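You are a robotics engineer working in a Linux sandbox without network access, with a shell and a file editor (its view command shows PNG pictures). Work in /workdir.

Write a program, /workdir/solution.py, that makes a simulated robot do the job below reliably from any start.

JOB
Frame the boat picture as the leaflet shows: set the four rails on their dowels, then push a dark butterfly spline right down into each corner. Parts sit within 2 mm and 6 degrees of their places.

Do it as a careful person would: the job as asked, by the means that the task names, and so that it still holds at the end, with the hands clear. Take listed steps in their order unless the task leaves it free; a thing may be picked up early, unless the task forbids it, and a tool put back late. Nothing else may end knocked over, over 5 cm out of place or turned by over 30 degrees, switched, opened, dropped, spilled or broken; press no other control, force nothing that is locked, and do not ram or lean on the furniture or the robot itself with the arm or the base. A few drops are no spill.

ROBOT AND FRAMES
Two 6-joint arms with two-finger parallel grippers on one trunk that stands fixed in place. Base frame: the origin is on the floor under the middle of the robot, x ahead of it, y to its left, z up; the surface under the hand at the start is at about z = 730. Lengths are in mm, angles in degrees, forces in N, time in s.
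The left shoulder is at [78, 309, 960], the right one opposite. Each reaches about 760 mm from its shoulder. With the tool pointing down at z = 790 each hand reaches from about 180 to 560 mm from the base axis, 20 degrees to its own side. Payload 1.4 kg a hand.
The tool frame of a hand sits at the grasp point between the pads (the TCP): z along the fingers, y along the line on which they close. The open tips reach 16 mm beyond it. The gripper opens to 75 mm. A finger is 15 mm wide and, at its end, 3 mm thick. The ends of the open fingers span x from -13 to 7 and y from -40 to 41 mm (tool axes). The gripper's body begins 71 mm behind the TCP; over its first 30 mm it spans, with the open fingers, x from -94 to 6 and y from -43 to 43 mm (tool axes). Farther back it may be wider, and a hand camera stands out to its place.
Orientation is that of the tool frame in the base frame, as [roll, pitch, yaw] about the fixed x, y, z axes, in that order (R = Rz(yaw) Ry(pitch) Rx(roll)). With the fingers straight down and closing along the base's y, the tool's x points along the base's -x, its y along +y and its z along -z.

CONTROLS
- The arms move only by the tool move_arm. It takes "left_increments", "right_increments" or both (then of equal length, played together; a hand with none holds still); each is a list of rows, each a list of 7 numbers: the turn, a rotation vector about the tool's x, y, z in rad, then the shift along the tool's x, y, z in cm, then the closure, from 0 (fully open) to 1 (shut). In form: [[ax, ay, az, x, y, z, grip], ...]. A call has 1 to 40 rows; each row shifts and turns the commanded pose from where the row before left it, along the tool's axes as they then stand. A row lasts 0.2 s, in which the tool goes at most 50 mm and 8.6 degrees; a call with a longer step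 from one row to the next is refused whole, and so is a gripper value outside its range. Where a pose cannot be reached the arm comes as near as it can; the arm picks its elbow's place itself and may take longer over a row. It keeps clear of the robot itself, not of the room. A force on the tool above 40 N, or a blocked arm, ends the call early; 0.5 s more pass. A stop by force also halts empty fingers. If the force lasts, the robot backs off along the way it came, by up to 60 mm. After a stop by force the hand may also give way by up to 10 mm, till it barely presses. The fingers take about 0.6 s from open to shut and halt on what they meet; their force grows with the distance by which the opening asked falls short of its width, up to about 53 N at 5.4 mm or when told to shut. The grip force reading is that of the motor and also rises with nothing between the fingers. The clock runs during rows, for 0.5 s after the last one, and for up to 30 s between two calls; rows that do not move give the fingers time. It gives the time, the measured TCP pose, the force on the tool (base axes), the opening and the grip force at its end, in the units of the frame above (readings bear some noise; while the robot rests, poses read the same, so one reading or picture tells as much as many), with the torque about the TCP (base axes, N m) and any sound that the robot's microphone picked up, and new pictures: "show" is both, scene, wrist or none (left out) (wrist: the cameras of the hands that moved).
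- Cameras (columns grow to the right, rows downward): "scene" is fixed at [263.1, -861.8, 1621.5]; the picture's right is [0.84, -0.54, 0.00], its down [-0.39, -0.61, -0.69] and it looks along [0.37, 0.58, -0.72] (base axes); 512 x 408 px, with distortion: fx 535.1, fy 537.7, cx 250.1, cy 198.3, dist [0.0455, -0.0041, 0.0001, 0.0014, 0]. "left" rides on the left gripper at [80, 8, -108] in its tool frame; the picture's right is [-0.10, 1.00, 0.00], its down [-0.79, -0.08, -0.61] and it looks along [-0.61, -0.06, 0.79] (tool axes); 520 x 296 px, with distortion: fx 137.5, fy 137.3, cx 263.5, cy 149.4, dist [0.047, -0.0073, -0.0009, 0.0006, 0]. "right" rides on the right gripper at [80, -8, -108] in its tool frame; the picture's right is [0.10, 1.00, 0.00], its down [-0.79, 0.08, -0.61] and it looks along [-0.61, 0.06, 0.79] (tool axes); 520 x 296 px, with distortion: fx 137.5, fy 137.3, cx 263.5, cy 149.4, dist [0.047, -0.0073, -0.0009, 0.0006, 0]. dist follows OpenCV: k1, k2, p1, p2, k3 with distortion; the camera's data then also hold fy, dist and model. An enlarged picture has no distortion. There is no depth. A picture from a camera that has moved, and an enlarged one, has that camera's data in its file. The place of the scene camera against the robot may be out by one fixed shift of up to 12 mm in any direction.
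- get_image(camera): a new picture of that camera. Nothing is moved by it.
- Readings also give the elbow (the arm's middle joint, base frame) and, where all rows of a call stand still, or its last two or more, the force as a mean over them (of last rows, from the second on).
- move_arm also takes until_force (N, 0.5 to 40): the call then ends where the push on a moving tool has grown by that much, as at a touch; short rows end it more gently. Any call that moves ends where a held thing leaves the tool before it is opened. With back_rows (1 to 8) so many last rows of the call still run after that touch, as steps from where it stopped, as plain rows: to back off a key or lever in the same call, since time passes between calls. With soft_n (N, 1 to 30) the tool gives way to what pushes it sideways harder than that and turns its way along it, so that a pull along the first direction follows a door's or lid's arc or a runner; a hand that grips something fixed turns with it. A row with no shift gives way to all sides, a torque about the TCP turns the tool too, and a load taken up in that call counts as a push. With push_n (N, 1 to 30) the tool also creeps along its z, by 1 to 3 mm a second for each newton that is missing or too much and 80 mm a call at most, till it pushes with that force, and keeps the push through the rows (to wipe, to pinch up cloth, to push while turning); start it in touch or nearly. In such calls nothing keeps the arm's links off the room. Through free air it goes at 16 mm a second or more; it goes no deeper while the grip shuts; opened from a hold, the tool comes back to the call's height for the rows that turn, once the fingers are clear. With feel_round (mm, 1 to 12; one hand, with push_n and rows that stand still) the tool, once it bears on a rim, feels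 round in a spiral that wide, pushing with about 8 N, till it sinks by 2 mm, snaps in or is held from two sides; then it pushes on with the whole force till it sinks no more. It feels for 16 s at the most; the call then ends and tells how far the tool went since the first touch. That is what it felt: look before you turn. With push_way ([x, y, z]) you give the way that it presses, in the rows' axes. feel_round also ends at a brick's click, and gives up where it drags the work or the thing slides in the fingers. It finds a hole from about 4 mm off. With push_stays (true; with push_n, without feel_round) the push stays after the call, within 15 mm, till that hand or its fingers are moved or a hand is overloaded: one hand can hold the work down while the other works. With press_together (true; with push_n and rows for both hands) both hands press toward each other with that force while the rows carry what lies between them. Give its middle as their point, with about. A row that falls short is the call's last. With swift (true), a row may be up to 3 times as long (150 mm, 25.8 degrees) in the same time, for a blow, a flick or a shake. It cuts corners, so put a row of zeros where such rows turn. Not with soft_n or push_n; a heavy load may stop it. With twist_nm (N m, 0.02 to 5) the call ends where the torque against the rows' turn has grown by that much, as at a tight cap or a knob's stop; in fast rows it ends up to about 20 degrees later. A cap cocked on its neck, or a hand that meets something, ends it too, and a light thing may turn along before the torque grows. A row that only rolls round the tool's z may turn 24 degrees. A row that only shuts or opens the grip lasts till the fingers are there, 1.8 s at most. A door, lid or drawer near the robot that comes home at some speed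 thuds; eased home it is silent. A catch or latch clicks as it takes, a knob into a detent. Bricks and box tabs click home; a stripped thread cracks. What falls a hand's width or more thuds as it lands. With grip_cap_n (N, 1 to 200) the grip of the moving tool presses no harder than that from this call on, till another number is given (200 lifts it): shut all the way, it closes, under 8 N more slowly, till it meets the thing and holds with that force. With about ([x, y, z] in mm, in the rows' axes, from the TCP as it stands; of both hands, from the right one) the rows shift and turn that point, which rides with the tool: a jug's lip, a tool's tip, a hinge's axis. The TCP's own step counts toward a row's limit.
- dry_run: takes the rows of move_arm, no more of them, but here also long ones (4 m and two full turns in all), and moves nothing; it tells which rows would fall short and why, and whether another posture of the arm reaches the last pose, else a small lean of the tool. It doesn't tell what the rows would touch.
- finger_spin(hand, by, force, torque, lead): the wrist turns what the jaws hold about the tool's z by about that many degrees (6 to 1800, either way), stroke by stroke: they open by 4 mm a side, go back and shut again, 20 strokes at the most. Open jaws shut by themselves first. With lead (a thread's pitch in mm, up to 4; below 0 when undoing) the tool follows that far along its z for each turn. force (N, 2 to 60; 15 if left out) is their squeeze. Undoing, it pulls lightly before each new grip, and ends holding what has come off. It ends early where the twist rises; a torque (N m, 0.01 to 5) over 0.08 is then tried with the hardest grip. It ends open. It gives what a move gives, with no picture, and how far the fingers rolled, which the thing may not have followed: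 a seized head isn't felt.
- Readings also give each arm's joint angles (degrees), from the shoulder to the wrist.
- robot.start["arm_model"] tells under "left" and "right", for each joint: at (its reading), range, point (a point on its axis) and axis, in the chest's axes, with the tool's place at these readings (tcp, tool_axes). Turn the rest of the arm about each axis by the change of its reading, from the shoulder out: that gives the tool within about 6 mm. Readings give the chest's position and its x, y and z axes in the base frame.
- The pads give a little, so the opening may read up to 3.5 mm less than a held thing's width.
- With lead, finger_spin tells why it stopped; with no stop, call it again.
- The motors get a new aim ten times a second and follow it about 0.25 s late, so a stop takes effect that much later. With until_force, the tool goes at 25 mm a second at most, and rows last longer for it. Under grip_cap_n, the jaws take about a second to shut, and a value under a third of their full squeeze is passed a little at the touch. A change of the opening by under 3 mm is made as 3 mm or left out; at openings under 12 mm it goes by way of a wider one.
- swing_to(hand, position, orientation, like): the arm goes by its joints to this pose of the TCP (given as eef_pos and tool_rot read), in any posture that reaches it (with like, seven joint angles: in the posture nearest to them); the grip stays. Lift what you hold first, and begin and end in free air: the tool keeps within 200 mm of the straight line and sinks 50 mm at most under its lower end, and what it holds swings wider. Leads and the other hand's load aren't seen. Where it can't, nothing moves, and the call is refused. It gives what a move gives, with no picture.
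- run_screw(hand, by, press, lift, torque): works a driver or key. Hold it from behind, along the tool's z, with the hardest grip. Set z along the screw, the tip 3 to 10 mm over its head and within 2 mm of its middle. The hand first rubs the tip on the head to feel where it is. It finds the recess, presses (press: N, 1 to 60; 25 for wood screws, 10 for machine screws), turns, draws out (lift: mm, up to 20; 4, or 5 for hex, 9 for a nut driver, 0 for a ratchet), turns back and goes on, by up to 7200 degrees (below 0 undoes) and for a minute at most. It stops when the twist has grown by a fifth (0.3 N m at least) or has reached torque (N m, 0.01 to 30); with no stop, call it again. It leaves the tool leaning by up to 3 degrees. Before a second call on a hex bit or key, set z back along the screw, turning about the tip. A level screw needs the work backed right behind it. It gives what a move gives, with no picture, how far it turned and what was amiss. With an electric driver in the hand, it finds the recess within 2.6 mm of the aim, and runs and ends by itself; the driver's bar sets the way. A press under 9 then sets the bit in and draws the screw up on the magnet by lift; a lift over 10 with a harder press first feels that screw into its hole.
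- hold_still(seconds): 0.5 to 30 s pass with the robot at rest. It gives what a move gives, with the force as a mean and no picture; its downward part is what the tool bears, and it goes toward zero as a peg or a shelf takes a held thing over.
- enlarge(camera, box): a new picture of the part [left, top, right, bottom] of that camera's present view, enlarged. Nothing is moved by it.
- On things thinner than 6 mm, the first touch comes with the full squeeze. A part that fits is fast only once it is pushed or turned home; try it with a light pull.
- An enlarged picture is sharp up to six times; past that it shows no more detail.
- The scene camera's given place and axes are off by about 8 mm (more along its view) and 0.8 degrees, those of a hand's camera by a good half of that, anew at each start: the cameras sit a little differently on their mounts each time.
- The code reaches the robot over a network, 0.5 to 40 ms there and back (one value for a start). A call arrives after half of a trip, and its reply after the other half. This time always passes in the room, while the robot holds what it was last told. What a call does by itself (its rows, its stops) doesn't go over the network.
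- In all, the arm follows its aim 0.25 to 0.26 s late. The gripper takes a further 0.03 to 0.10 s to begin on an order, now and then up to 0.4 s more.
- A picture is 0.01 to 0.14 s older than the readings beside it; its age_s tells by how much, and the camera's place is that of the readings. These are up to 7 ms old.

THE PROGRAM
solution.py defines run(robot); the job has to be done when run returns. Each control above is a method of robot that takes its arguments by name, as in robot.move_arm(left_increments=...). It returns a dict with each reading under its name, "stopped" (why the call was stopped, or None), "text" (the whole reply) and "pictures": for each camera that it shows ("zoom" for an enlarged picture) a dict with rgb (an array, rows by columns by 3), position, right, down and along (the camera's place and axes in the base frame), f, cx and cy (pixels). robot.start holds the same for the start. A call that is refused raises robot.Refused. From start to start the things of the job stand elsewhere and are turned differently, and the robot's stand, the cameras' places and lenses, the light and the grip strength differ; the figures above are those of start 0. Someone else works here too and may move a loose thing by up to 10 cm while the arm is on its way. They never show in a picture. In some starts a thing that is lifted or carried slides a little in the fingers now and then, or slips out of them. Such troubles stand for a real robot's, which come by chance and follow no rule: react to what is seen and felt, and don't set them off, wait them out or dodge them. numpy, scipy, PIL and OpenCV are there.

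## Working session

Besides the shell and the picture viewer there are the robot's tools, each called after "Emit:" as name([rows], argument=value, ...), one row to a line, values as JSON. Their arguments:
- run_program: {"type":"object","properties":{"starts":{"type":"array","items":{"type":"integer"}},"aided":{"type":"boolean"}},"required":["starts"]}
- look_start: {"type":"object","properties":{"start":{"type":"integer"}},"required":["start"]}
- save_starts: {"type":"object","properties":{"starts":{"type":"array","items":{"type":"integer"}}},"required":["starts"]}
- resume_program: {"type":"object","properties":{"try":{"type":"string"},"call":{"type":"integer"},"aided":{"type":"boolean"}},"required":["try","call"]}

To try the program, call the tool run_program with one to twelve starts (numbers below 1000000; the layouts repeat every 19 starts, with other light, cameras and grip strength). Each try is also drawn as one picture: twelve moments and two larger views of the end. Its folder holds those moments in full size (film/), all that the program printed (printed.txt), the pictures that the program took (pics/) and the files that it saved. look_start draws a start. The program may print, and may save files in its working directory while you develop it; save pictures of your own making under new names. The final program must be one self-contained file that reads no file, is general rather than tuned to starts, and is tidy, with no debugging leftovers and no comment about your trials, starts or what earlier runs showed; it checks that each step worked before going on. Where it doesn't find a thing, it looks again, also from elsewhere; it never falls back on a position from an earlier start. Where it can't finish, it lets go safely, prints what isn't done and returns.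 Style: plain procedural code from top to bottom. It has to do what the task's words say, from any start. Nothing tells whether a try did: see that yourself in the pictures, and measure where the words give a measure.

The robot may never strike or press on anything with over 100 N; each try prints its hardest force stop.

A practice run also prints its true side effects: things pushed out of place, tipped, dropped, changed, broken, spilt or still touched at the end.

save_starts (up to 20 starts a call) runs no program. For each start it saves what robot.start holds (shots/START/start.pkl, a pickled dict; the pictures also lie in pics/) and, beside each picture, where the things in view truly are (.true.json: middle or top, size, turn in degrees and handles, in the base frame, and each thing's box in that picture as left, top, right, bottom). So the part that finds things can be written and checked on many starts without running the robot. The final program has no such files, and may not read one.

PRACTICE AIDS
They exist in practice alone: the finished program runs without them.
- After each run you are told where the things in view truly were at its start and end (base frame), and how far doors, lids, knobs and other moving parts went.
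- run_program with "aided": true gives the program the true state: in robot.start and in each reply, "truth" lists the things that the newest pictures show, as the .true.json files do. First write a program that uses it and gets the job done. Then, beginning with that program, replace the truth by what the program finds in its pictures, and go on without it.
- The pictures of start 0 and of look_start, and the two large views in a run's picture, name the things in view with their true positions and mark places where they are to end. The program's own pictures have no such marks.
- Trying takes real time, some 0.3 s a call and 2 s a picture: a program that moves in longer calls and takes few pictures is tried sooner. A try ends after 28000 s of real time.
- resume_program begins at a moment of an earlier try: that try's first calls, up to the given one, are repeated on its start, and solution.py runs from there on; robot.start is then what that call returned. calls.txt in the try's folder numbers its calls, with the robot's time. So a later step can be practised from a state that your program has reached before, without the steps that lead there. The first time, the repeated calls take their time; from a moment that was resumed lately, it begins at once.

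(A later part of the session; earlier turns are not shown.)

```bash
cd /workdir; cat src/c_cam.py src/d_shapes.py
```

```text
# ---------------------------------------------------------------- pictures and edge fitting

ANY, DARK, YELLOW = 0, 1, 2      # kinds of edge: any contrast, dark inside, yellow inside

# Corners of a finger in the tool frame, with y counted outward from its pad.
FINGER_OUTLINE = np.array([(-49.1, 1.8, -35), (-10.4, -0.3, 11.8), (3.6, 0.1, 16), (4.5, 2.9, 16),
                           (5.1, 7.6, -12.6), (5.5, 23.9, -52)])
FINGER_HULL = np.vstack([FINGER_OUTLINE, [(5.5, 0, -64), (5.5, 27, -64), (-70, 0, -64), (-10.4, 3, 11.8)]])
PALM_HULL = np.array([(x, y, z) for x in (7, -94) for y in (-52, 52) for z in (-57, -75)], float)


def camera_pose(picture):
    return pose(np.array([picture["right"], picture["down"], picture["along"]]).T, picture["position"])


def finger(points, sign, width):
    return (points + (0, width / 2, 0)) * (1, sign, 1)


def pixels(view, points):
    """Pixels of points that are given in the camera's frame."""
    return points[:, :2] / np.maximum(points[:, 2:], 1) * view.f + view.centre


def project(view, points):
    return pixels(view, apply(inv(view.T), points))


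def cast(view, pixel, z):
    """Where the ray through a pixel meets the level z."""
    ray = view.T[:3, :3] @ np.r_[(pixel - view.centre) / view.f, 1]
    return view.T[:3, 3] + ray * (z - view.T[2, 3]) / min(ray[2], -1e-3)


def fill_hull(mask, points, value=1):
    corners = cv2.convexHull(np.round(np.clip(points, -5000, 5000) * 8).astype(np.int32))
    cv2.fillConvexPoly(mask, corners, value, shift=3)


def snap(hand, points):
    """An enlarged picture from a hand's camera that holds the given points."""
    raw = W.robot.start["pictures"][hand]
    height, width = raw["rgb"].shape[:2]
    seen = apply(inv(tool_pose(hand) @ W.mount[hand]), points)
    slant = seen[:, :2] / np.maximum(seen[:, 2:], 10)
    slant *= 1 + 0.04 * np.minimum((slant ** 2).sum(1, keepdims=True), 2)
    spots = np.clip(slant * raw["f"] + (raw["cx"], raw["cy"]), 0, (width, height))
    size = np.array([width, height]) * np.clip((np.ptp(spots, axis=0) / (width, height)).max(), 1 / 6, 0.8)
    corner = np.clip((spots.min(0) + spots.max(0) - size) / 2, 0, (width, height) - size)
    box = [int(round(v)) for v in (*corner, *(corner + size))]
    picture = call("enlarge", camera=hand, box=box)["pictures"]["zoom"]
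    view = SimpleNamespace(hand=hand, rgb=picture["rgb"], f=picture["f"], width=opening(hand),
                           centre=np.array([picture["cx"], picture["cy"]]) - 0.5,
                           light=(picture["rgb"].astype(np.float32) / 255) ** 2.2,
                           read=read_pose(hand), joints=read_joints(hand), tool=tool_pose(hand))
    view.T = view.tool @ W.mount[hand]
    view.covered = np.zeros(view.rgb.shape[:2], np.uint8)
    for hull in (finger(FINGER_HULL, 1, view.width), finger(FINGER_HULL, -1, view.width), PALM_HULL):
        fill_hull(view.covered, pixels(view, apply(inv(W.mount[hand]), hull)))
    view.covered = cv2.dilate(view.covered, np.ones((7, 7), np.uint8))
    return view


def line(a, b, spacing, kind=ANY, trim=1.0):
    """Edge samples from a to b: rows of point, direction and kind."""
    a, b = np.array(a, float), np.array(b, float)
    length = np.linalg.norm(b - a)
    count = max(1, round((length - 2 * trim) / spacing))
    along = trim + (np.arange(count) + 0.5) / count * (length - 2 * trim)
    way = (b - a) / length
    return np.c_[a + along[:, None] * way, np.tile(way, (count, 1)), np.full(count, kind)]


def ring(polygon, z, spacing, kind=ANY, trim=1.0):
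    return np.vstack([line((*a, z), (*b, z), spacing, kind, trim)
                      for a, b in zip(polygon, np.roll(polygon, -1, 0))])


def arc(centre, radius, z, angles, kind):
    c, s, zero = np.cos(angles), np.sin(angles), 0 * angles
    return np.c_[centre[0] + radius * c, centre[1] + radius * s, zero + z, -s, c, zero, zero + kind]


def rectangle(a, b, centre=(0, 0)):
    return np.array([(-a, -b), (a, -b), (a, b), (-a, b)], float) + centre


def prism_corners(polygon, low, high):
    return np.array([(*corner, z) for z in (low, high) for corner in polygon])


def hidden(points, eye, polygon, low, high):
    """Which points an upright prism hides from the eye."""
    def cross(a, b):
        return a[..., 0] * b[..., 1] - a[..., 1] * b[..., 0]

    ray = eye - points
    rise = np.where(abs(ray[:, 2]) < 1e-6, 1e-6, ray[:, 2])
    ta, tb = (low + 0.05 - points[:, 2]) / rise, (high - 0.05 - points[:, 2]) / rise
    t0 = np.maximum(np.minimum(ta, tb), 0.6 / np.linalg.norm(ray, axis=1))
    t1 = np.minimum(np.maximum(ta, tb), 1)
    u = polygon[None] - (points[:, :2] + t0[:, None] * ray[:, :2])[:, None]
    v = np.roll(u, -1, 1)
    e = ((t1 - t0)[:, None] * ray[:, :2])[:, None]
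    crosses = (cross(e, u) * cross(e, v) < 0) & (cross(u, v) * cross(u - e, v - e) < 0)
    spans = ((u[..., 1] > 0) != (v[..., 1] > 0)) & (cross(u, v) * (v[..., 1] - u[..., 1]) > 0)
    return (t1 > t0) & (crosses.any(1) | (spans.sum(1) % 2 == 1))


def in_sight(samples, eye, blockers):
    """The samples that none of the blockers, each a pose and a prism, hides from the eye."""
    for place, prism in blockers:
        samples = samples[~hidden(apply(inv(place), samples[:, :3]), apply(inv(place), eye), *prism)]
    return samples


def find_edges(view, in_camera, samples, reach):
    """Search across each sample for its edge. Gives the samples in sight and, for each,
    the edge's pixel, the edge's normal and a weight that is zero where none was found."""
    height, width = view.covered.shape
    seen = apply(in_camera, samples[:, :3])
    at = pixels(view, seen)
    whole = np.clip(at, 0, (width - 1, height - 1)).astype(int)
    keep = (seen[:, 2] > 20) & (at > 3).all(1) & (at < (width - 4, height - 4)).all(1)
    keep &= view.covered[whole[:, 1], whole[:, 0]] == 0
    samples, at = samples[keep], at[keep]
    if not len(samples):
        return samples, at, at, np.zeros(0)
    way = pixels(view, apply(in_camera, samples[:, :3] + 0.1 * samples[:, 3:6])) - at
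    way /= np.linalg.norm(way, axis=1, keepdims=True) + 1e-9
    normal = np.c_[-way[:, 1], way[:, 0]]
    across = np.arange(-int(reach) - 3, int(reach) + 3.1, 0.5)
    profile = 0
    for k in (-1, 0, 1):
        grid = ((at + k * way)[:, None] + across[None, :, None] * normal[:, None]).astype(np.float32)
        profile += cv2.remap(view.light, grid, None, cv2.INTER_LINEAR, borderMode=cv2.BORDER_REPLICATE) / 3

    def slope(values):
        d = 2 * gaussian_filter1d(values, 1.4, axis=1, order=1, mode="nearest")
        kind = samples[:, 6:7]
        return np.where(kind == DARK, d.mean(2),
                        np.where(kind == YELLOW, d[..., 2], np.sqrt((d * d).mean(2))))

    sharp, strength = slope(profile), slope(np.sqrt(profile ** (1 / 2.2) * 255 + 4))
    peak = np.zeros(sharp.shape, bool)
    peak[:, 1:-1] = (sharp[:, 1:-1] >= sharp[:, :-2]) & (sharp[:, 1:-1] > sharp[:, 2:])
    merit = np.sqrt(np.maximum(strength, 0)) * np.exp(-(across / reach) ** 2)
    merit *= peak & (abs(across) <= reach) & (strength > 0.08)
    i, j = np.arange(len(samples)), np.clip(merit.argmax(1), 1, len(across) - 2)
    a, b, c = sharp[i, j - 1], sharp[i, j], sharp[i, j + 1]
    shift = across[j] + 0.25 * (a - c) / np.minimum(a - 2 * b + c, -1e-6)
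    weight = np.where(merit.max(1) > 0, np.minimum(strength[i, j] / 0.5, 1), 0)
    return samples, at + normal * shift[:, None], normal, weight


def fit(views, edges, T, reach, spread=(20, 20, 20, 10, 10, 10), blockers=()):
    """Move the pose T until a shape's edges lie on those in the views.

    edges(view, eye, coarse) gives the shape's edges that show from an eye in its own frame;
    reach is how far off T may be, in mm; spread says how far the pose may stray from T
    along and about its own axes; blockers are prisms in front, with their poses.
    """
    expected = T
    prior = np.diag(1 / np.r_[spread[:3], np.radians(spread[3:])] ** 2)
    scales = [view.f / np.linalg.norm(view.T[:3, 3] - T[:3, 3]) for view in views]
    reaches = [reach]
    while reaches[-1] * max(scales) > 2:
        reaches.append(reaches[-1] * 0.7)
    for reach in [reach] + reaches + [0]:
        matches = []
        for view, scale in zip(views, scales):
            eye = apply(inv(T), view.T[:3, 3])
            samples = in_sight(edges(view, eye, reach > 2.5), eye, [(inv(T) @ place, prism) for place, prism in blockers])
            search = max(2.0, reach * scale)
            matches.append((view, search, *find_edges(view, inv(view.T) @ T, samples, search)))
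        for step in range(4):
            normal_matrix, pull = prior.copy(), -prior @ to_vector(inv(expected) @ T)
            hits = total = 0
            for view, search, samples, found, normal, weight in matches:
                in_camera = inv(view.T) @ T
                seen = apply(in_camera, samples[:, :3])
                miss = ((found - pixels(view, seen)) * normal).sum(1)
                gradient = np.c_[normal, -(normal * seen[:, :2]).sum(1) / seen[:, 2]] * view.f / seen[:, 2:]
                gradient = gradient @ in_camera[:3, :3]
                J = np.c_[gradient, np.cross(samples[:, :3], gradient)]
                scatter = max(0.5, search * 0.5 * 0.7 ** step)
                trust = weight / (1 + (miss / scatter) ** 2) ** 2 / max(1, scatter) ** 2
                normal_matrix += J.T @ (J * trust[:, None])
                pull += J.T @ (miss * trust)
                hits += ((abs(miss) < 1) & (weight > 0)).sum()
                total += len(miss)
            T = T @ from_vector(np.linalg.solve(normal_matrix, pull))
    return SimpleNamespace(T=T, score=hits / max(total, 20), hits=hits, certainty=normal_matrix)


def top_down(view, image, z, corner, shape, cell):
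    """An image of the view laid onto the level z: rows go along y, columns along x."""
    lens = np.array([[view.f, 0, view.centre[0]], [0, view.f, view.centre[1]], [0, 0, 1]])
    plane = np.array([[cell, 0, corner[0]], [0, cell, corner[1]], [0, 0, z], [0, 0, 1]])
    in_camera = inv(view.T)[:3] @ plane
    laid = cv2.warpPerspective(image, lens @ in_camera, shape[::-1],
                               flags=cv2.INTER_LINEAR | cv2.WARP_INVERSE_MAP)
    rows, columns = np.ogrid[:shape[0], :shape[1]]
    laid[in_camera[2, 0] * columns + in_camera[2, 1] * rows + in_camera[2, 2] < 20] = 0
    return laid


# ---------------------------------------------------------------- shapes

# The picture's frame lies in the middle of its base's top, with x along the long sides.
BASE, BASE_THICKNESS, BASE_HEIGHT = (110, 91), 11, 13
MAT, MAT_TOP = (82, 63.2), 2.2
KEY_PITCH, KEY_TOP, KEY_BLOCK = 19.24, 12.85, (66.5, 47.5)
DOWEL_RADIUS, DOWEL_TOP = 2.95, 14.5
DOWELS = np.array([(sx * x, sy * y) for x, y in ((52, 77), (96, 33)) for sx in (1, -1) for sy in (1, -1)], float)
BOARD_HALF, BOARD_HEIGHT = 123, 9

MAT_EDGES = ring(rectangle(*MAT), MAT_TOP, 3, YELLOW)
BASE_EDGES = np.vstack([ring(rectangle(*BASE), z, 4) for z in (0, -BASE_THICKNESS)])
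KEY_EDGES = np.vstack([ring(rectangle(6.52, 6.94, (i * KEY_PITCH, j * KEY_PITCH)), KEY_TOP, 4, trim=2)
                       for i in range(-3, 4) for j in range(-2, 3)])


def dowel_edges(centre, eye):
    facing = math.atan2(eye[1] - centre[1], eye[0] - centre[0])
    a, b = (centre + DOWEL_RADIUS * np.array([math.cos(t), math.sin(t)])
            for t in (facing + math.pi / 2, facing - math.pi / 2))
    fan, top = np.linspace(-0.8, 0.8, 5), DOWEL_TOP - 1.9
    return np.vstack([line((*a, 0), (*a, top), 2, DARK), line((*b, top), (*b, 0), 2, DARK),
                      arc(centre, DOWEL_RADIUS, 0, facing + fan, DARK)])


def picture_edges(view, eye, coarse):
    """The edges of the picture and of the tops of the rails that sit on it."""
    samples = [MAT_EDGES] if coarse else [MAT_EDGES, BASE_EDGES, KEY_EDGES, *(dowel_edges(c, eye) for c in DOWELS)]
    samples, tops = np.vstack(samples), []
    for kind, index in W.seated:
        if kind in RAILS:
            slot, top = SLOTS[kind][index], all_edges(kind)
            top = top[(top[:, 2] == 7) & ((abs(top[:, 1]) < 13.9) | (np.arange(len(top)) % 2 == 0))]
            tops.append(np.c_[apply(slot, top[:, :3]), top[:, 3:6] @ slot[:3, :3].T, top[:, 6]])
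            outward = apply(inv(slot), samples[:, :3])[:, 1]
            samples[outward > -14.5, 6] = ANY
            samples = samples[outward < 13]
    solids = [(pose(), (rectangle(*BASE), -BASE_THICKNESS, 0)), (pose(), (rectangle(64, 45), 0, KEY_TOP - 0.5))]
    solids += blocking((kind, SLOTS[kind][index]) for kind, index in W.seated)
    return in_sight(np.vstack([samples, *tops]), eye, solids)


def finger_edges(view, eye, coarse):
    samples = []
    for sign in (1, -1):
        corners = finger(FINGER_OUTLINE, sign, view.width)
        for a, b, count in zip(corners, corners[1:], (20, 6, 6, 14, 20)):
            length = np.linalg.norm(a - b)
            samples.append(line(*((a, b) if sign < 0 else (b, a)), 0.8 * length / count, DARK, 0.1 * length))
    return np.vstack(samples)


def rail_outline(length):
    """A rail from above: mitred ends with a dovetail notch each, the long outer side at +y."""
    end = np.array([(-28.44, -14), (-20.08, -5.62), (-30.05, 0.12), (-20.18, 10), (-14.45, 0.02), (-0.5, 14)])
    end += (length / 2, 0)
    return np.vstack([end, end[::-1] * (-1, 1)])


def bow_tie(length, end, waist):
    return np.array([(length, -end), (length, end), (0, waist), (-length, end), (-length, -end), (0, -waist)], float)


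RAILS, KINDS = ("long", "short"), ("long", "short", "spline")
NAMES = {"long": "long rail(s)", "short": "short rail(s)", "spline": "spline(s)"}
HALF_SIZE = {"long": np.array([109.5, 14, 7]), "short": np.array([90.5, 14, 7]), "spline": np.array([11, 6.5, 12])}
HOLE_AT = {"long": 52, "short": 33}
SPLINE_BODY, SPLINE_FACE = bow_tie(11, 6.5, 3.5), bow_tie(9.8, 4.94, 2.27)
SPLINE_CORNERS = np.vstack([prism_corners(SPLINE_BODY, -10, 10), prism_corners(SPLINE_FACE, -12, 12)])
PRISMS = {"long": [(rail_outline(220), -7, 7)], "short": [(rail_outline(182), -7, 7)],
          "spline": [(SPLINE_BODY * 0.995, -10, 10), (SPLINE_FACE, -12, 12)]}

# Where the parts belong, in the picture's frame.
SLOTS = {"long": [pose(rz(a), rz(a) @ (0, 77, 7)) for a in (0, 180)],
         "short": [pose(rz(a), rz(a) @ (0, 96, 7)) for a in (90, 270)],
         "spline": [pose(rz(-45 * sx * sy), (93 * sx, 74 * sy, 12)) for sx in (1, -1) for sy in (1, -1)]}


@functools.cache
def all_edges(kind):
    if kind == "spline":
        rings = [ring(polygon, sign * z, 0.9, trim=0.7)
                 for polygon, z in ((SPLINE_BODY, 10), (SPLINE_FACE, 12)) for sign in (1, -1)]
        return np.vstack(rings + [line((*corner, -10), (*corner, 10), 0.9, trim=0.5) for corner in SPLINE_BODY])
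    outline = PRISMS[kind][0][0]
    holes = np.vstack([arc((sign * HOLE_AT[kind], 0), 3.4, 7, np.arange(20) * math.pi / 10, DARK) for sign in (1, -1)])
    return np.vstack([ring(outline, 7, 2), ring(outline, -7, 3), holes, holes * (-1, 1, -1, -1, 1, -1, 1)]
                     + [line((*corner, -7), (*corner, 7), 3) for corner in outline])


def blocking(parts):
    return [(T, prism) for kind, T in parts for prism in PRISMS[kind]]


def edges_of(kind):
    return lambda view, eye, coarse: in_sight(all_edges(kind), eye, blocking([(kind, pose())]))


EDGES = {kind: edges_of(kind) for kind in PRISMS}


def corners_of(kind, T):
    return apply(T, SPLINE_CORNERS) if kind == "spline" else box_corners(kind, T)


def box_corners(kind, T, margin=0):
    x, y, z = HALF_SIZE[kind] + margin
    return apply(T, prism_corners(rectangle(x, y), -z, z))
```

```bash
cd /workdir; cat src/e_look.py
```

```text
# ---------------------------------------------------------------- looking and calibrating

TABLE = 730.0            # the arms are calibrated against the table's top, which is given this height
STAND_FRONT = 175        # the hands stay ahead of the robot's own stand
FAR_LIMIT = 610          # and, when only looking, short of what stands at the back of the table
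TRAVEL_HEIGHT = TABLE + 80
MAP_CORNER, MAP_CELL, MAP_SHAPE = np.array([120.0, -760]), 2.0, (760, 390)


def other(hand):
    return HANDS[hand == HANDS[0]]


def nearer_hand(point):
    return "left" if point[1] > 0 else "right"


def rest_pose(hand):
    return pose(pointing_down(180 + 25 * SIDE[hand]), (300, 470 * SIDE[hand], TABLE + 200))


def glide(hand, goal, speed):
    """Go to a pose by way of a height that clears everything on the table; a load is kept level."""
    start, goals = aimed_pose(hand), []
    if np.linalg.norm((goal - start)[:2, 3]) > 12 or apart(start, goal)[1] > 8:
        first, last = (raised(T, max(TRAVEL_HEIGHT - T[2, 3], 0)) for T in (start, goal))
        goals = [first, last]
        if W.held and W.held.kind in RAILS:
            swing = (motor_angles(hand, last) - motor_angles(hand, first)) @ (1, 0, 0, 0, 0, -1)
            swing += (bearing(last[:, 1]) - bearing(first[:, 1]) - swing + 180) % 360 - 180
            count = int(abs(swing) / 30) + 1
            goals[1:1] = [pose(rz(s * swing) @ first[:3, :3], ((1 - s) * first + s * last)[:3, 3])
                          for s in np.arange(1, count) / count]
    return move(hand, *goals, goal, speed=speed, rest=2)


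def stow(hand):
    if apart(aimed_pose(hand), rest_pose(hand))[0] > 30:
        glide(hand, rest_pose(hand), 40)


def travel(hand, goal):
    stow(other(hand))
    return glide(hand, goal, 25 if W.held else 35)


def viewpoints(hand, point, distance, slant=0, heading=None):
    """Reachable tool poses that show a point above the fingertips, first those whose line of sight has
    the slant and, if one is given, the heading, which counts from straight away from the arm."""
    outward = bearing(point - arm_base(hand))
    found = []
    for turn, pitch, roll in itertools.product(range(-90, 91, 30), range(-30, 41, 10), range(-30, 31, 10)):
        R = pointing_down(outward + 180 + turn, pitch, roll)
        ray = R @ unit((-0.33, 0, 1))
        T = pose(R, point - distance * ray - R @ W.mount[hand][:3, 3])
        if (T[2, 3] > TABLE + 70 and STAND_FRONT + 80 < T[0, 3] < FAR_LIMIT
                and T[1, 3] * SIDE[hand] > -170 and slack(hand, T) > 2):
            astray = 0 if heading is None else abs(bearing(rz(-outward - heading) @ ray))
            found.append((abs(tilt(ray) - slant) + 0.4 * astray + 0.08 * abs(turn) + 0.25 * abs(roll) + 0.1 * abs(pitch), T))
    return [T for _, T in sorted(found, key=lambda entry: entry[0])]


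def look_at(hand, point, distance, choice=0, slant=0, heading=None):
    """Bring the camera over a point, from farther off if need be. A later choice gives another angle."""
    for further in (0, 40, 90, 160, 250):
        options = viewpoints(hand, point, distance + further, slant, heading)
        if options:
            goal = options[11 * choice % min(len(options), 50)]
            return travel(hand, goal) or travel(hand, goal)
    return False


def square(point, radius):
    return np.array(point, float) + prism_corners(rectangle(radius, radius), 0, 0)


def tints(view):
    """How much redder than green, and greener than blue, each pixel is; shadows change neither."""
    rgb = cv2.GaussianBlur(view.rgb.astype(np.float32), (0, 0), 0.8) + 4
    return np.log(rgb[..., :2] / rgb[..., 1:]), rgb[..., 0]


def colours(view):
    """Masks of the colours that matter, judged against the table's wood. Yellow is graded, as glare pales it."""
    tint, red = tints(view)
    warm, rich = np.moveaxis(tint - W.wood[view.hand], 2, 0)
    rust, free = warm - 0.6 * rich, view.covered == 0
    return SimpleNamespace(yellow=(free & (warm < 0.2) & (red > 70)) * np.clip((rich - 0.15) / 0.4, 0, 1),
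                           green=free & (warm < -0.13) & (rust < -0.06) & (rich > -0.32) & (red < 200),
                           brown=free & (rust > 0.075) & (warm > 0.02),
                           wood=free & (red > 70) & (rich > -0.11) & (rich < 0.5)
                           & (((warm > -0.08) & (rust < 0.075)) | (red > 240)))


def on_map(view, mask, z):
    return top_down(view, mask.astype(np.float32), z, MAP_CORNER, MAP_SHAPE, MAP_CELL)


def best_match(layer, stencil, radius, yaws, z):
    """The best match of a turned stencil to a layer of the map, and its pose."""
    around = np.dstack(np.meshgrid(*[np.arange(-radius, radius + 1, MAP_CELL)] * 2))
    best = (-1, None)
    for yaw in yaws:
        kernel = stencil(abs(around @ rz(yaw)[:2, :2])).astype(np.float32)
        _, match, _, at = cv2.minMaxLoc(cv2.filter2D(layer, -1, kernel, borderType=cv2.BORDER_CONSTANT))
        if match > best[0]:
            best = (match, pose(rz(yaw), (*(MAP_CORNER + np.array(at) * MAP_CELL), z)))
    return best


def spot_picture(view):
    """The picture's rough pose, from the ring of yellow mat round the keys."""
    def stencil(local):
        return (2.0 * (local < np.add(MAT, 1)).all(2) - (local < np.add(BASE, -8)).all(2)
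                - 1.5 * (local < np.add(KEY_BLOCK, -4)).all(2))

    z = TABLE + BASE_HEIGHT
    match, T = best_match(on_map(view, colours(view).yellow, z + MAT_TOP), stencil, 130, range(0, 180, 4), z)
    if match < 250:
        return None
    return T @ pose(rz(180)) if W.picture is not None and T[:3, 0] @ W.picture[:3, 0] < 0 else T


def fit_picture(views, T, reach, lean=0.3):
    """The picture's fit from a pose, behind the part in the hand; None if it is poor."""
    held = [(W.held.kind, views[0].tool @ W.held.in_hand)] if W.held else []
    result = fit(views, picture_edges, T, reach, (30, 30, 30, lean, lean, 15), blocking(held))
    note("    picture", result.score, result.hits, to_vector(inv(T) @ result.T) * DEG)  #dev
    return result if result.score > 0.7 and result.hits > 70 else None


def first_good(results, enough=0.85):
    """The first fit that is good enough, or else the best one."""
    best = None
    for result in filter(None, results):
        if best is None or result.score > best.score:
            best = result
        if best.score > enough:
            break
    return best


def locate_picture(view, lean, anywhere):
    """The picture's fit in a view: near its last place or else, if asked for, wherever its mat shows."""
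    best = W.picture is not None and fit_picture([view], W.picture, 10, lean)
    if anywhere and not (best and best.score > 0.85):
        guess = spot_picture(view)
        best = first_good([best, guess is not None and fit_picture([view], guess, 12, lean)])
    return best if best and best.score > 0.76 and best.hits > 190 else None


def follow_picture(view, anywhere=True):
    """Update the picture's pose from a view. False if it doesn't show there."""
    result = locate_picture(view, 0.3, anywhere)
    if result is not None:
        W.picture = pose(rz(bearing(result.T[:, 0])), result.T[:3, 3])
    return result is not None


def see_picture(hand):
    """Measure the picture from where the hand is. False if it has been moved."""
    corners = apply(W.picture, prism_corners(rectangle(*np.add(BASE, 8)), 0, KEY_TOP))
    return follow_picture(snap(hand, corners), anywhere=False)


def calibrate_camera(hand):
    """Find how the camera sits on the hand from where it sees the fingers."""
    for attempt in range(3):
        travel(hand, pose(pointing_down(180, -25), (300 + 20 * attempt, (330 - 70 * attempt) * SIDE[hand], TABLE + 110)))
        views = []
        for width in (20, 48, FULL_OPENING):
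            set_opening(hand, width)
            for depth in (-45, 0):
                corners = [(x, sign * (width / 2 + 12), z) for x, z in ((9, 22), (0, depth - 10)) for sign in (1, -1)]
                views.append(snap(hand, apply(tool_pose(hand), corners)))
        tint, red = (np.concatenate(layers) for layers in zip(*map(tints, views)))
        W.wood[hand] = np.median(tint[(red > 110) & (red < 245) & (tint.sum(2) > 0.2)], 0)
        for view in views:
            view.T, view.covered = W.mount[hand], 0 * view.covered
        result = fit(views, finger_edges, pose(), 12, (6, 6, 6, 0.6, 0.6, 0.6))
        note("fingers", hand, result.score)  #dev
        if result.score > 0.6:
            W.mount[hand] = inv(result.T) @ W.mount[hand]
            return True
    return False


def solve_errors():
    """Fit both arms' errors to the sightings of the picture, which stood still at each of its places.
    Gives how badly the sightings agree."""
    places = sorted({sighting.place for sighting in W.sightings})
    last = [[s.T for s in W.sightings if s.place == place][-1] for place in places]
    x = np.r_[np.zeros(22), np.ravel([(*T[:2, 3], bearing(T[:, 0])) for T in last])]
    prior = np.r_[np.tile(1 / np.array([0.6, 0.8, 0.8, 2.5, 2.5, 3, 6, 6, 3, 0.5, 0.5]) ** 2, 2),
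                  np.full(3 * len(places), 1e-9)]

    def miss(own, s):
        camera = corrected(s.view.hand, s.view.read, s.view.joints, own[:11]) @ W.mount[s.view.hand]
        picture = pose(rz(own[13]), (own[11], own[12], TABLE + BASE_HEIGHT))
        return to_vector(inv(s.T) @ s.view.T @ inv(camera) @ picture)

    for tolerance in (1e6, 1e4, 300, 40, 40):
        normal_matrix, pull, misfit = np.diag(prior), -prior * x, prior @ x ** 2
        for s in W.sightings:
            own = np.r_[11 * HANDS.index(s.view.hand) + np.arange(11), 22 + 3 * places.index(s.place) + np.arange(3)]
            e = miss(x[own], s)
            J = np.array([miss(x[own] + 1e-3 * step, s) - e for step in np.eye(14)]).T / 1e-3
            play_in_joints = J[:, :6] * (0.2, 0.1, 0.1, 0.1, 0.15, 0.15)
            weight = np.linalg.inv(np.linalg.inv(s.certainty) + play_in_joints @ play_in_joints.T
                                   + np.diag([0.4] * 3 + [0.0015] * 3) ** 2)
            misfit += e @ weight @ e
            weight /= 1 + e @ weight @ e / tolerance
            normal_matrix[np.ix_(own, own)] += J.T @ weight @ J
            pull[own] -= J.T @ weight @ e
        x = x + np.linalg.solve(normal_matrix, pull)
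    set_errors("left", x[:11])
    set_errors("right", x[11:22])
    W.picture = pose(rz(x[-1]), (x[-3], x[-2], TABLE + BASE_HEIGHT))
    return misfit


def sight_picture(view):
    """Find the picture in a view and improve the calibration by it. A sighting that disagrees
    with the earlier ones means that the picture has been moved."""
    result = locate_picture(view, 8, True)
    if result is None:
        return False
    W.sightings.append(SimpleNamespace(view=view, T=result.T, certainty=result.certainty, place=W.place))
    misfit = solve_errors()
    note("  sighting", view.hand, misfit - W.misfit, W.picture[:2, 3], bearing(W.picture[:, 0]))  #dev
    if misfit > W.misfit + 45:
        W.sightings[-1].place = W.place = W.place + 1
        misfit = solve_errors()
    W.misfit = misfit
    return True


def find_picture(hand, take=follow_picture):
    """Look for the picture where it was, then all over the middle of the table, then again from other angles."""
    points = [] if W.picture is None else [(W.picture[:3, 3], 260, 150), (W.picture[:3, 3], 360, 260)]
    points += [(np.array([x, y * SIDE[hand], TABLE]), 380, 260)
               for x, y in ((580, 40), (430, 0), (700, 0), (560, 220), (560, -120))]
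    return any(look_at(hand, point, distance, choice) and take(snap(hand, square(point, radius)))
               for choice in (0, 2) for point, distance, radius in points)


def calibrate_arm(hand, count):
    """Look at the picture with the wrist in postures as different as it can take."""
    options = [T for distance in (230, 280, 350) for T in viewpoints(hand, W.picture[:3, 3], distance)[:70]]
    if not options:
        return
    postures = np.array([joints_for(hand, T) for T in options]) * (1, 1, 1, 1, 1, 0.7)
    chosen = [0]
    while len(chosen) < count:
        chosen.append(np.linalg.norm(postures[:, None] - postures[chosen], axis=2).min(1).argmax())
    for index in sorted(chosen, key=lambda index: postures[index, 5]):
        travel(hand, options[index])
        if not sight_picture(snap(hand, square(W.picture[:3, 3], 150))):
            sight_picture(snap(hand, square(W.picture[:3, 3], 260)))
```

```bash
cd /workdir; cat src/f_find.py
```

```text
# ---------------------------------------------------------------- finding the parts

WOOD, GREEN = -1, 1      # what the map of surfaces holds
# Distance, choice, slant and heading of a look; only a slanting one shows the holes of a rail that lies on its side.
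WAYS_TO_LOOK = [(340, 0), (340, 1), (250, 0, 45, 0), (250, 0, 45, 60), (250, 0, 45, -60), (340, 2), (340, 3), (280, 1, 45)]
COMPASS = np.array([(math.cos(a), math.sin(a)) for a in np.arange(32) * math.pi / 16])
UPRIGHT = np.array([rz(yaw) for yaw in range(0, 180, 2)])
ANY_WAY_UP = np.array([rz(yaw) @ ry(pitch) @ rx(roll) for pitch in range(-90, 1, 6) for roll in range(-90, 90, 6)
                       for yaw in np.arange(0, 360, 6 / max(math.cos(math.radians(pitch)), 0.05))])


def holes_in(view, z, point, radius, contrast):
    """Dark round spots with wood all round them, as points on the level z."""
    corner, shape = np.array(point[:2]) - radius, (2 * radius, 2 * radius)
    grey = np.log(view.rgb.astype(np.float32).mean(2) + 10) * (view.covered == 0)
    grey = cv2.GaussianBlur(top_down(view, grey, z, corner, shape, 1), (0, 0), 1.2)
    wood = top_down(view, colours(view).wood.astype(np.float32), z, corner, shape, 1)
    ways = np.round(7.5 * COMPASS[::4]).astype(int)
    depth = np.min([np.roll(grey, way, (0, 1)) for way in ways], 0) - grey
    depth *= (np.mean([np.roll(wood, way, (0, 1)) for way in ways], 0) > 0.7) & (grey > 1)
    spots = []
    for row, column in np.argwhere((depth > contrast) & (depth == cv2.dilate(depth, np.ones((11, 11))))):
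        patch = grey[max(row - 5, 0):row + 6, max(column - 5, 0):column + 6]
        if patch.shape == (11, 11):
            weight = np.maximum(grey[row, column] + 0.6 * depth[row, column] - patch, 0)
            centre = np.array([weight.sum(0), weight.sum(1)]) @ np.arange(-5, 6) / weight.sum()
            spots.append(np.r_[corner + (column, row) + centre, z])
    return spots


def rail_at(view, kind, middle, yaw, any_roll):
    """The best fit of a rail whose holes lie on either side of a point. Rolled poses are tried if level ones fit poorly."""
    best = None
    for rolls in ((0,), (-14, 14), (-90, -65, -35, 35, 65, 90) * any_roll):
        turns = [rz(yaw + turn) @ rx(roll) for turn in (0, 180) for roll in rolls]
        best = first_good([best] + [fit([view], EDGES[kind], pose(R, middle - 7 * R[:, 2]), 4.5)
                                    for R in turns if R[:, 2] @ unit(view.T[:3, 3] - middle) > 0.25], 1)
        if best and (best.score > 0.85 or best.score < 0.45 and not any_roll):
            break
    return best


def rails_in(view, point, radius, on_picture):
    """The rails whose two holes show in a view, the best first. Those that an earlier search
    missed are also looked for by faint holes and on their sides."""
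    missed = set(lacking()) & set(RAILS) if on_picture or W.surveys > 1 else set()
    spots = holes_in(view, TABLE + 20, point, radius, 0.09 if missed else 0.22)
    found, eye = [], view.T[:3, 3]
    dowels = apply(W.picture, np.c_[DOWELS, np.full(8, 10)])
    for (a, b), kind in itertools.product(itertools.combinations(spots, 2), RAILS):
        at_dowels = all(np.linalg.norm(dowels - hole, axis=1).min() < 15 for hole in (a, b))
        middle = eye + ((a + b) / 2 - eye) * 2 * HOLE_AT[kind] / np.linalg.norm(a - b)
        if (at_dowels and not on_picture or not TABLE - 5 < middle[2] < TABLE + 57
                or beyond_base(nearer_hand(middle), middle) > 700):
            continue
        best = rail_at(view, kind, middle, bearing(a - b), kind in missed)
        if best is None or best.hits < 150 or not rests(kind, best.T):
            continue
        holes = project(view, apply(best.T, [(sign * HOLE_AT[kind], 0, 7) for sign in (1, -1)]))
        off = np.linalg.norm(holes[:, None] - project(view, np.array([a, b])), axis=2).min(1).max()
        on_side = tilt(best.T[:3, 2]) > 45
        if best.score > 0.73 + 0.12 * at_dowels - 0.07 * on_side and off < 2.5 * view.f / np.linalg.norm(middle - eye):
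            note("    rail?", kind, best.score, best.hits, best.T[:3, 3], tilt(best.T[:3, 2])) if missed else None  #dev
            # Top and bottom look alike, but a rail that fell on its side has rolled rather than swapped ends.
            T = best.T @ pose(ry(180 * (on_side and best.T[:3, 0] @ W.fallen_along < 0)))
            # A long rail's half also fits a short rail, so in doubt the short one wins.
            found.append(SimpleNamespace(kind=kind, T=T, score=best.score - 0.08 * (kind == "long"), attempts=0))
    return sorted(found, key=lambda part: -part.score)


def rests(kind, T):
    """Whether a part could be lying at a pose, on the table or on something flat."""
    return (TABLE - 9 < box_corners(kind, T)[:, 2].min() < TABLE + 36 and (kind == "spline" or tilt(T[:3, 0]) > 55)
            and distances(T[:3, 3], raised(W.picture, -20), (*np.add(BASE, 3), 23)) > 0)


def brown_blobs(view, z):
    """Patches with the colour and size of a spline: their places on the level z and their outlines."""
    scale = view.f / np.linalg.norm(cast(view, np.array(view.covered.shape[::-1]) / 2, z) - view.T[:3, 3])
    disc = cv2.getStructuringElement(cv2.MORPH_ELLIPSE, (2 * int(scale) + 1,) * 2)
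    mask = cv2.morphologyEx(colours(view).brown.astype(np.uint8), cv2.MORPH_CLOSE, disc)
    blobs = []
    for outline in cv2.findContours(cv2.morphologyEx(mask, cv2.MORPH_OPEN, disc),
                                    cv2.RETR_EXTERNAL, cv2.CHAIN_APPROX_NONE)[0]:
        outline = outline[:, 0]
        point = cast(view, outline.mean(0), z)
        ray = apply(inv(view.T), point)
        area = (cv2.contourArea(outline) + len(outline) / 2) * (ray[2] / view.f) ** 2 * unit(ray)[2]
        if 140 < area < 1000 and tilt(point - view.T[:3, 3]) < 60:
            blobs.append(SimpleNamespace(point=point, outline=outline))
    return blobs


def outline_poses(view, blob, near, turns, count):
    """The poses, among the given turns, at which a spline's outline best matches a blob's."""
    eye = view.T[:3, 3]
    ray = cast(view, blob.outline.mean(0), eye[2] - 100) - eye
    centre = eye + unit(ray) * np.linalg.norm(near - eye)
    across = unit(np.cross(ray, view.T[:3, 0]))
    ways = COMPASS @ np.array([across, np.cross(unit(ray), across)])
    rays = np.c_[(blob.outline - view.centre) / view.f, np.ones(len(blob.outline))] @ view.T[:3, :3].T
    distance = np.linalg.norm(centre - eye)
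    extent = (rays / (rays @ unit(ray))[:, None] @ ways.T).max(0) * distance + 0.3 * distance / view.f
    corners = (SPLINE_CORNERS @ turns.transpose(0, 2, 1)).astype(np.float32)
    corners /= 1 + (corners @ unit(ray).astype(np.float32))[..., None] / distance
    model = (corners @ ways.T.astype(np.float32)).max(1)
    centring = np.eye(len(ways)) - ways @ ways.T * 2 / len(ways)
    zoom = ((model @ centring) @ extent + 1000) / (((model @ centring) ** 2).sum(1) + 1000)
    misfit = abs((extent - zoom[:, None] * model) @ centring).mean(1) + 4 * abs(zoom - 1)
    poses = []
    for index in np.argsort(misfit)[:300]:
        if all(abs((T[:3, :3] * turns[index]).sum(0)).min() < 0.97 for T in poses):
            aside = (extent - zoom[index] * model[index]) @ ways * 2 / len(ways)
            poses.append(pose(turns[index], eye + (centre + aside - eye) / zoom[index]))
            if len(poses) == count:
                break
    return poses


def spline_fits(view, near, turns, count, blockers=()):
    """Fits of a spline to the brown patch nearest to a point."""
    blob = min(brown_blobs(view, near[2]), key=lambda blob: np.linalg.norm(blob.point - near), default=None)
    if blob is None or np.linalg.norm(blob.point - near) > 22:
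        return []
    return [fit([view], EDGES["spline"], T, 0.9, (5, 5, 5, 4, 4, 4), blockers)
            for T in outline_poses(view, blob, near, turns, count)]


def straightened(kind, T):
    """A loose part's pose without the small tilts that come from the fit alone."""
    if kind in RAILS:
        level = unit(np.cross((0, 0, 1), T[:3, 0]))
        if abs(T[2, 1]) > 0.13:
            return T
        return pose(np.array([T[:3, 0], level, np.cross(T[:3, 0], level)]).T, T[:3, 3])
    axis = abs(T[2, :3]).argmax()
    return T if tilt(T[:3, axis]) > 8 else pose(lined_up(T[:3, :3], axis, (0, 0, 1)), T[:3, 3])


def seated_parts():
    return [(kind, W.picture @ SLOTS[kind][index]) for kind, index in W.seated]


def overlap(part, kind, T):
    """Whether a part that was found is the one at a pose."""
    along, across, _ = abs(rz(-bearing(T[:, 0])) @ (part.T - T)[:3, 3])
    if kind == "spline" or part.kind == "spline":
        return kind == part.kind and math.hypot(along, across) < 14
    return along < 110 and across < 14 and abs(T[:3, 0] @ part.T[:3, 0]) > 0.9


def take_stock(view, point, radius, on_picture=False):
    """Enter what a wide view shows: bare wood, boards, loose rails and, with a score of 0, patches that
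    may be splines. From afar, red keys look like splines and dowels like holes, so these count only if asked for."""
    if W.held:
        fill_hull(view.covered, project(view, box_corners(W.held.kind, view.tool @ W.held.in_hand, 4)))
    masks, eye = colours(view), view.T[:3, 3]
    rows, columns = np.ogrid[:MAP_SHAPE[0], :MAP_SHAPE[1]]
    steep = np.hypot(MAP_CORNER[0] + MAP_CELL * columns - eye[0],
                     MAP_CORNER[1] + MAP_CELL * rows - eye[1]) < 1.3 * (eye[2] - TABLE)
    W.surface[steep & (on_map(view, masks.wood, TABLE) > 0.6)] = WOOD
    W.surface[steep & (on_map(view, masks.green, TABLE + BOARD_HEIGHT) > 0.6)] = GREEN
    found = rails_in(view, point, radius, on_picture)
    explained = W.mistakes + [part.T[:3, 3] for part in loose("spline")]
    explained += [raised(T, 7)[:3, 3] for kind, T in seated_parts() if kind == "spline"]
    for blob in brown_blobs(view, TABLE + 17):
        pixel = blob.outline.mean(0)
        local = abs(apply(inv(W.picture), cast(view, pixel, TABLE + BASE_HEIGHT + KEY_TOP)))
        if (blob.point[0] > STAND_FRONT + 30 and beyond_base(nearer_hand(blob.point), blob.point) < 610
                and (on_picture or (local[:2] > np.add(KEY_BLOCK, 4)).any()) and abs(blob.point[1]) < 535
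                and all(np.linalg.norm(cast(view, pixel, place[2]) - place) > 15 for place in explained)):
            found.append(SimpleNamespace(kind="spline", T=pose(None, blob.point), score=0, attempts=0))
    for part in found:
        same = [known for known in W.parts if overlap(part, known.kind, known.T)]
        if (not any(overlap(part, *seated) for seated in seated_parts())
                and all(part.score > known.score for known in same)):
            W.parts = [known for known in W.parts if not overlap(part, known.kind, known.T)] + [part]


def beyond_base(hand, point):
    return np.linalg.norm(flat(point - arm_base(hand)))


def find_boards():
    """The two green boards, from the map of surfaces."""
    def stencil(local):
        return 2.0 * (local < BOARD_HALF).all(2) - (local < BOARD_HALF + 16).all(2)

    left = (MAP_CORNER[1] + MAP_CELL * np.arange(MAP_SHAPE[0]))[:, None] > 0
    matches = [best_match(W.surface * half, stencil, 200, range(0, 90, 3), TABLE + BOARD_HEIGHT / 2)
               for half in (left, ~left)]
    W.boards = [T for match, T in matches if match > 3000]


def look_around(hand, point, way=0, on_picture=False):
    point = np.array([point[0], point[1], TABLE])
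    distance, *angle = WAYS_TO_LOOK[way % len(WAYS_TO_LOOK)]
    if look_at(hand, point, distance, *angle):
        take_stock(snap(hand, square(point, 0.56 * distance)), point, 260, on_picture)


def loose(kind):
    return [part for part in W.parts if part.kind == kind and part.score]


def open_slots(kind):
    return [index for index in range(len(SLOTS[kind])) if (kind, index) not in W.seated]


def lacking():
    return [kind for kind in KINDS if len(loose(kind)) < len(open_slots(kind))]


def close_views(hand, kind, T, margin=12):
    """Sharp pictures of a spline, or of each half of a rail."""
    if kind == "spline":
        return [snap(hand, box_corners(kind, T, margin))]
    half = HALF_SIZE[kind][0] / 2
    return [snap(hand, apply(T, prism_corners(rectangle(half - 12, 14 + margin, (sign * half, 0)), -7, 7)))
            for sign in (1, -1)]


def part_fits(views, part, anew, others):
    """Fits of a loose part, first from its last pose, then from poses near that or from its outline."""
    if part.kind in RAILS:
        for along, across in itertools.product((0, 4, -4), (0, 3, -3, 6, -6)):
            shift = rz(bearing(part.T[:, 0])) @ (along, across, 0)
            yield fit(views, EDGES[part.kind], shifted(part.T, shift), 3.5, blockers=others)
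        return
    for reach in (1.2, 3) if part.score else ():
        yield fit(views, EDGES[part.kind], part.T, reach, blockers=others)
    for turns in [(UPRIGHT, 2), (ANY_WAY_UP, 8)] if anew else [(part.T[None, :3, :3], 1)]:
        yield from spline_fits(views[0], part.T[:3, 3], *turns, others)


def right_way_round(views, kind, result, blockers):
    """A part's fit or, if it is better, that of a rail turned end for end; only the mitres tell these apart."""
    if kind in RAILS:
        turned = fit(views, EDGES[kind], result.T @ pose(rz(180)), 2.4, blockers=blockers)
        return turned if turned.score > result.score + 0.03 else result
    return result


def refit(hand, part, anew=False):
    """Measure a loose part from where the hand is."""
    views = close_views(hand, part.kind, part.T)
    others = blocking([(known.kind, known.T) for known in W.parts if known is not part and known.score] + seated_parts())
    best = first_good((result for result in part_fits(views, part, anew, others) if rests(part.kind, result.T)), 0.9)
    best = best and right_way_round(views, part.kind, best, others)
    note("  refit", part.kind, best and (best.score, best.hits, best.T[:3, 3], to_vector(inv(part.T) @ best.T) * DEG))  #dev
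    if best is None or best.score < 0.72 or best.hits < 70:
        return False
    part.T, part.score = straightened(part.kind, best.T), best.score
    W.parts = [known for known in W.parts if known is part or not overlap(part, known.kind, known.T)]
    return True


def forget(part):
    W.parts = [known for known in W.parts if known is not part]


def examine(part):
    """Take a close look at a part. If it isn't there, look round for it."""
    point = part.T[:3, 3]
    hand = nearer_hand(point)
    for choice in (0, 1):
        if look_at(hand, point, 230 if part.kind in RAILS else 190, choice) and refit(hand, part, anew=True):
            return True
    forget(part)
    W.mistakes.append(point)
    look_around(hand, point)
    find_boards()
    return False


def examine_patches():
    """Look closely at the brown patches until all splines are accounted for."""
    for _ in range(10):
        patches = [part for part in W.parts if not part.score]
        if not patches or "spline" not in lacking():
            return
        examine(min(patches, key=lambda part: (on_the_picture(part), -part.T[1, 3])))


def on_the_picture(part):
    return distances(part.T[:3, 3], W.picture, BASE) < 10


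def search_near(point, way=0):
    """Look for parts that are lacking round a point."""
    if lacking():
        look_around(nearer_hand(point), point, way, on_picture=True)
        examine_patches()


def survey():
    """Look over the whole table; each survey does so from other angles."""
    way, W.surveys = W.surveys, W.surveys + 1
    W.mistakes = W.mistakes if way % 3 else []
    for hand in sorted(HANDS, key=lambda hand: apart(aimed_pose(hand), rest_pose(hand))[0], reverse=True):
        for x, y in ((330, 110), (480, 140), (640, 170), (650, 300), (640, 430), (480, 400), (330, 380)):
            look_around(hand, (x, y * SIDE[hand]), way)
    find_boards()
    examine_patches()
    for board in W.boards:
        if lacking():
            look_around(nearer_hand(board[:3, 3]), board[:2, 3] + (60, 0), way)
            examine_patches()
    if way:
        search_near(W.picture[:3, 3], way - 1)
    note("survey", [(p.kind, *p.T[:3, 3].round(), round(p.score, 2)) for p in W.parts], [b[:2, 3] for b in W.boards])  #dev
```

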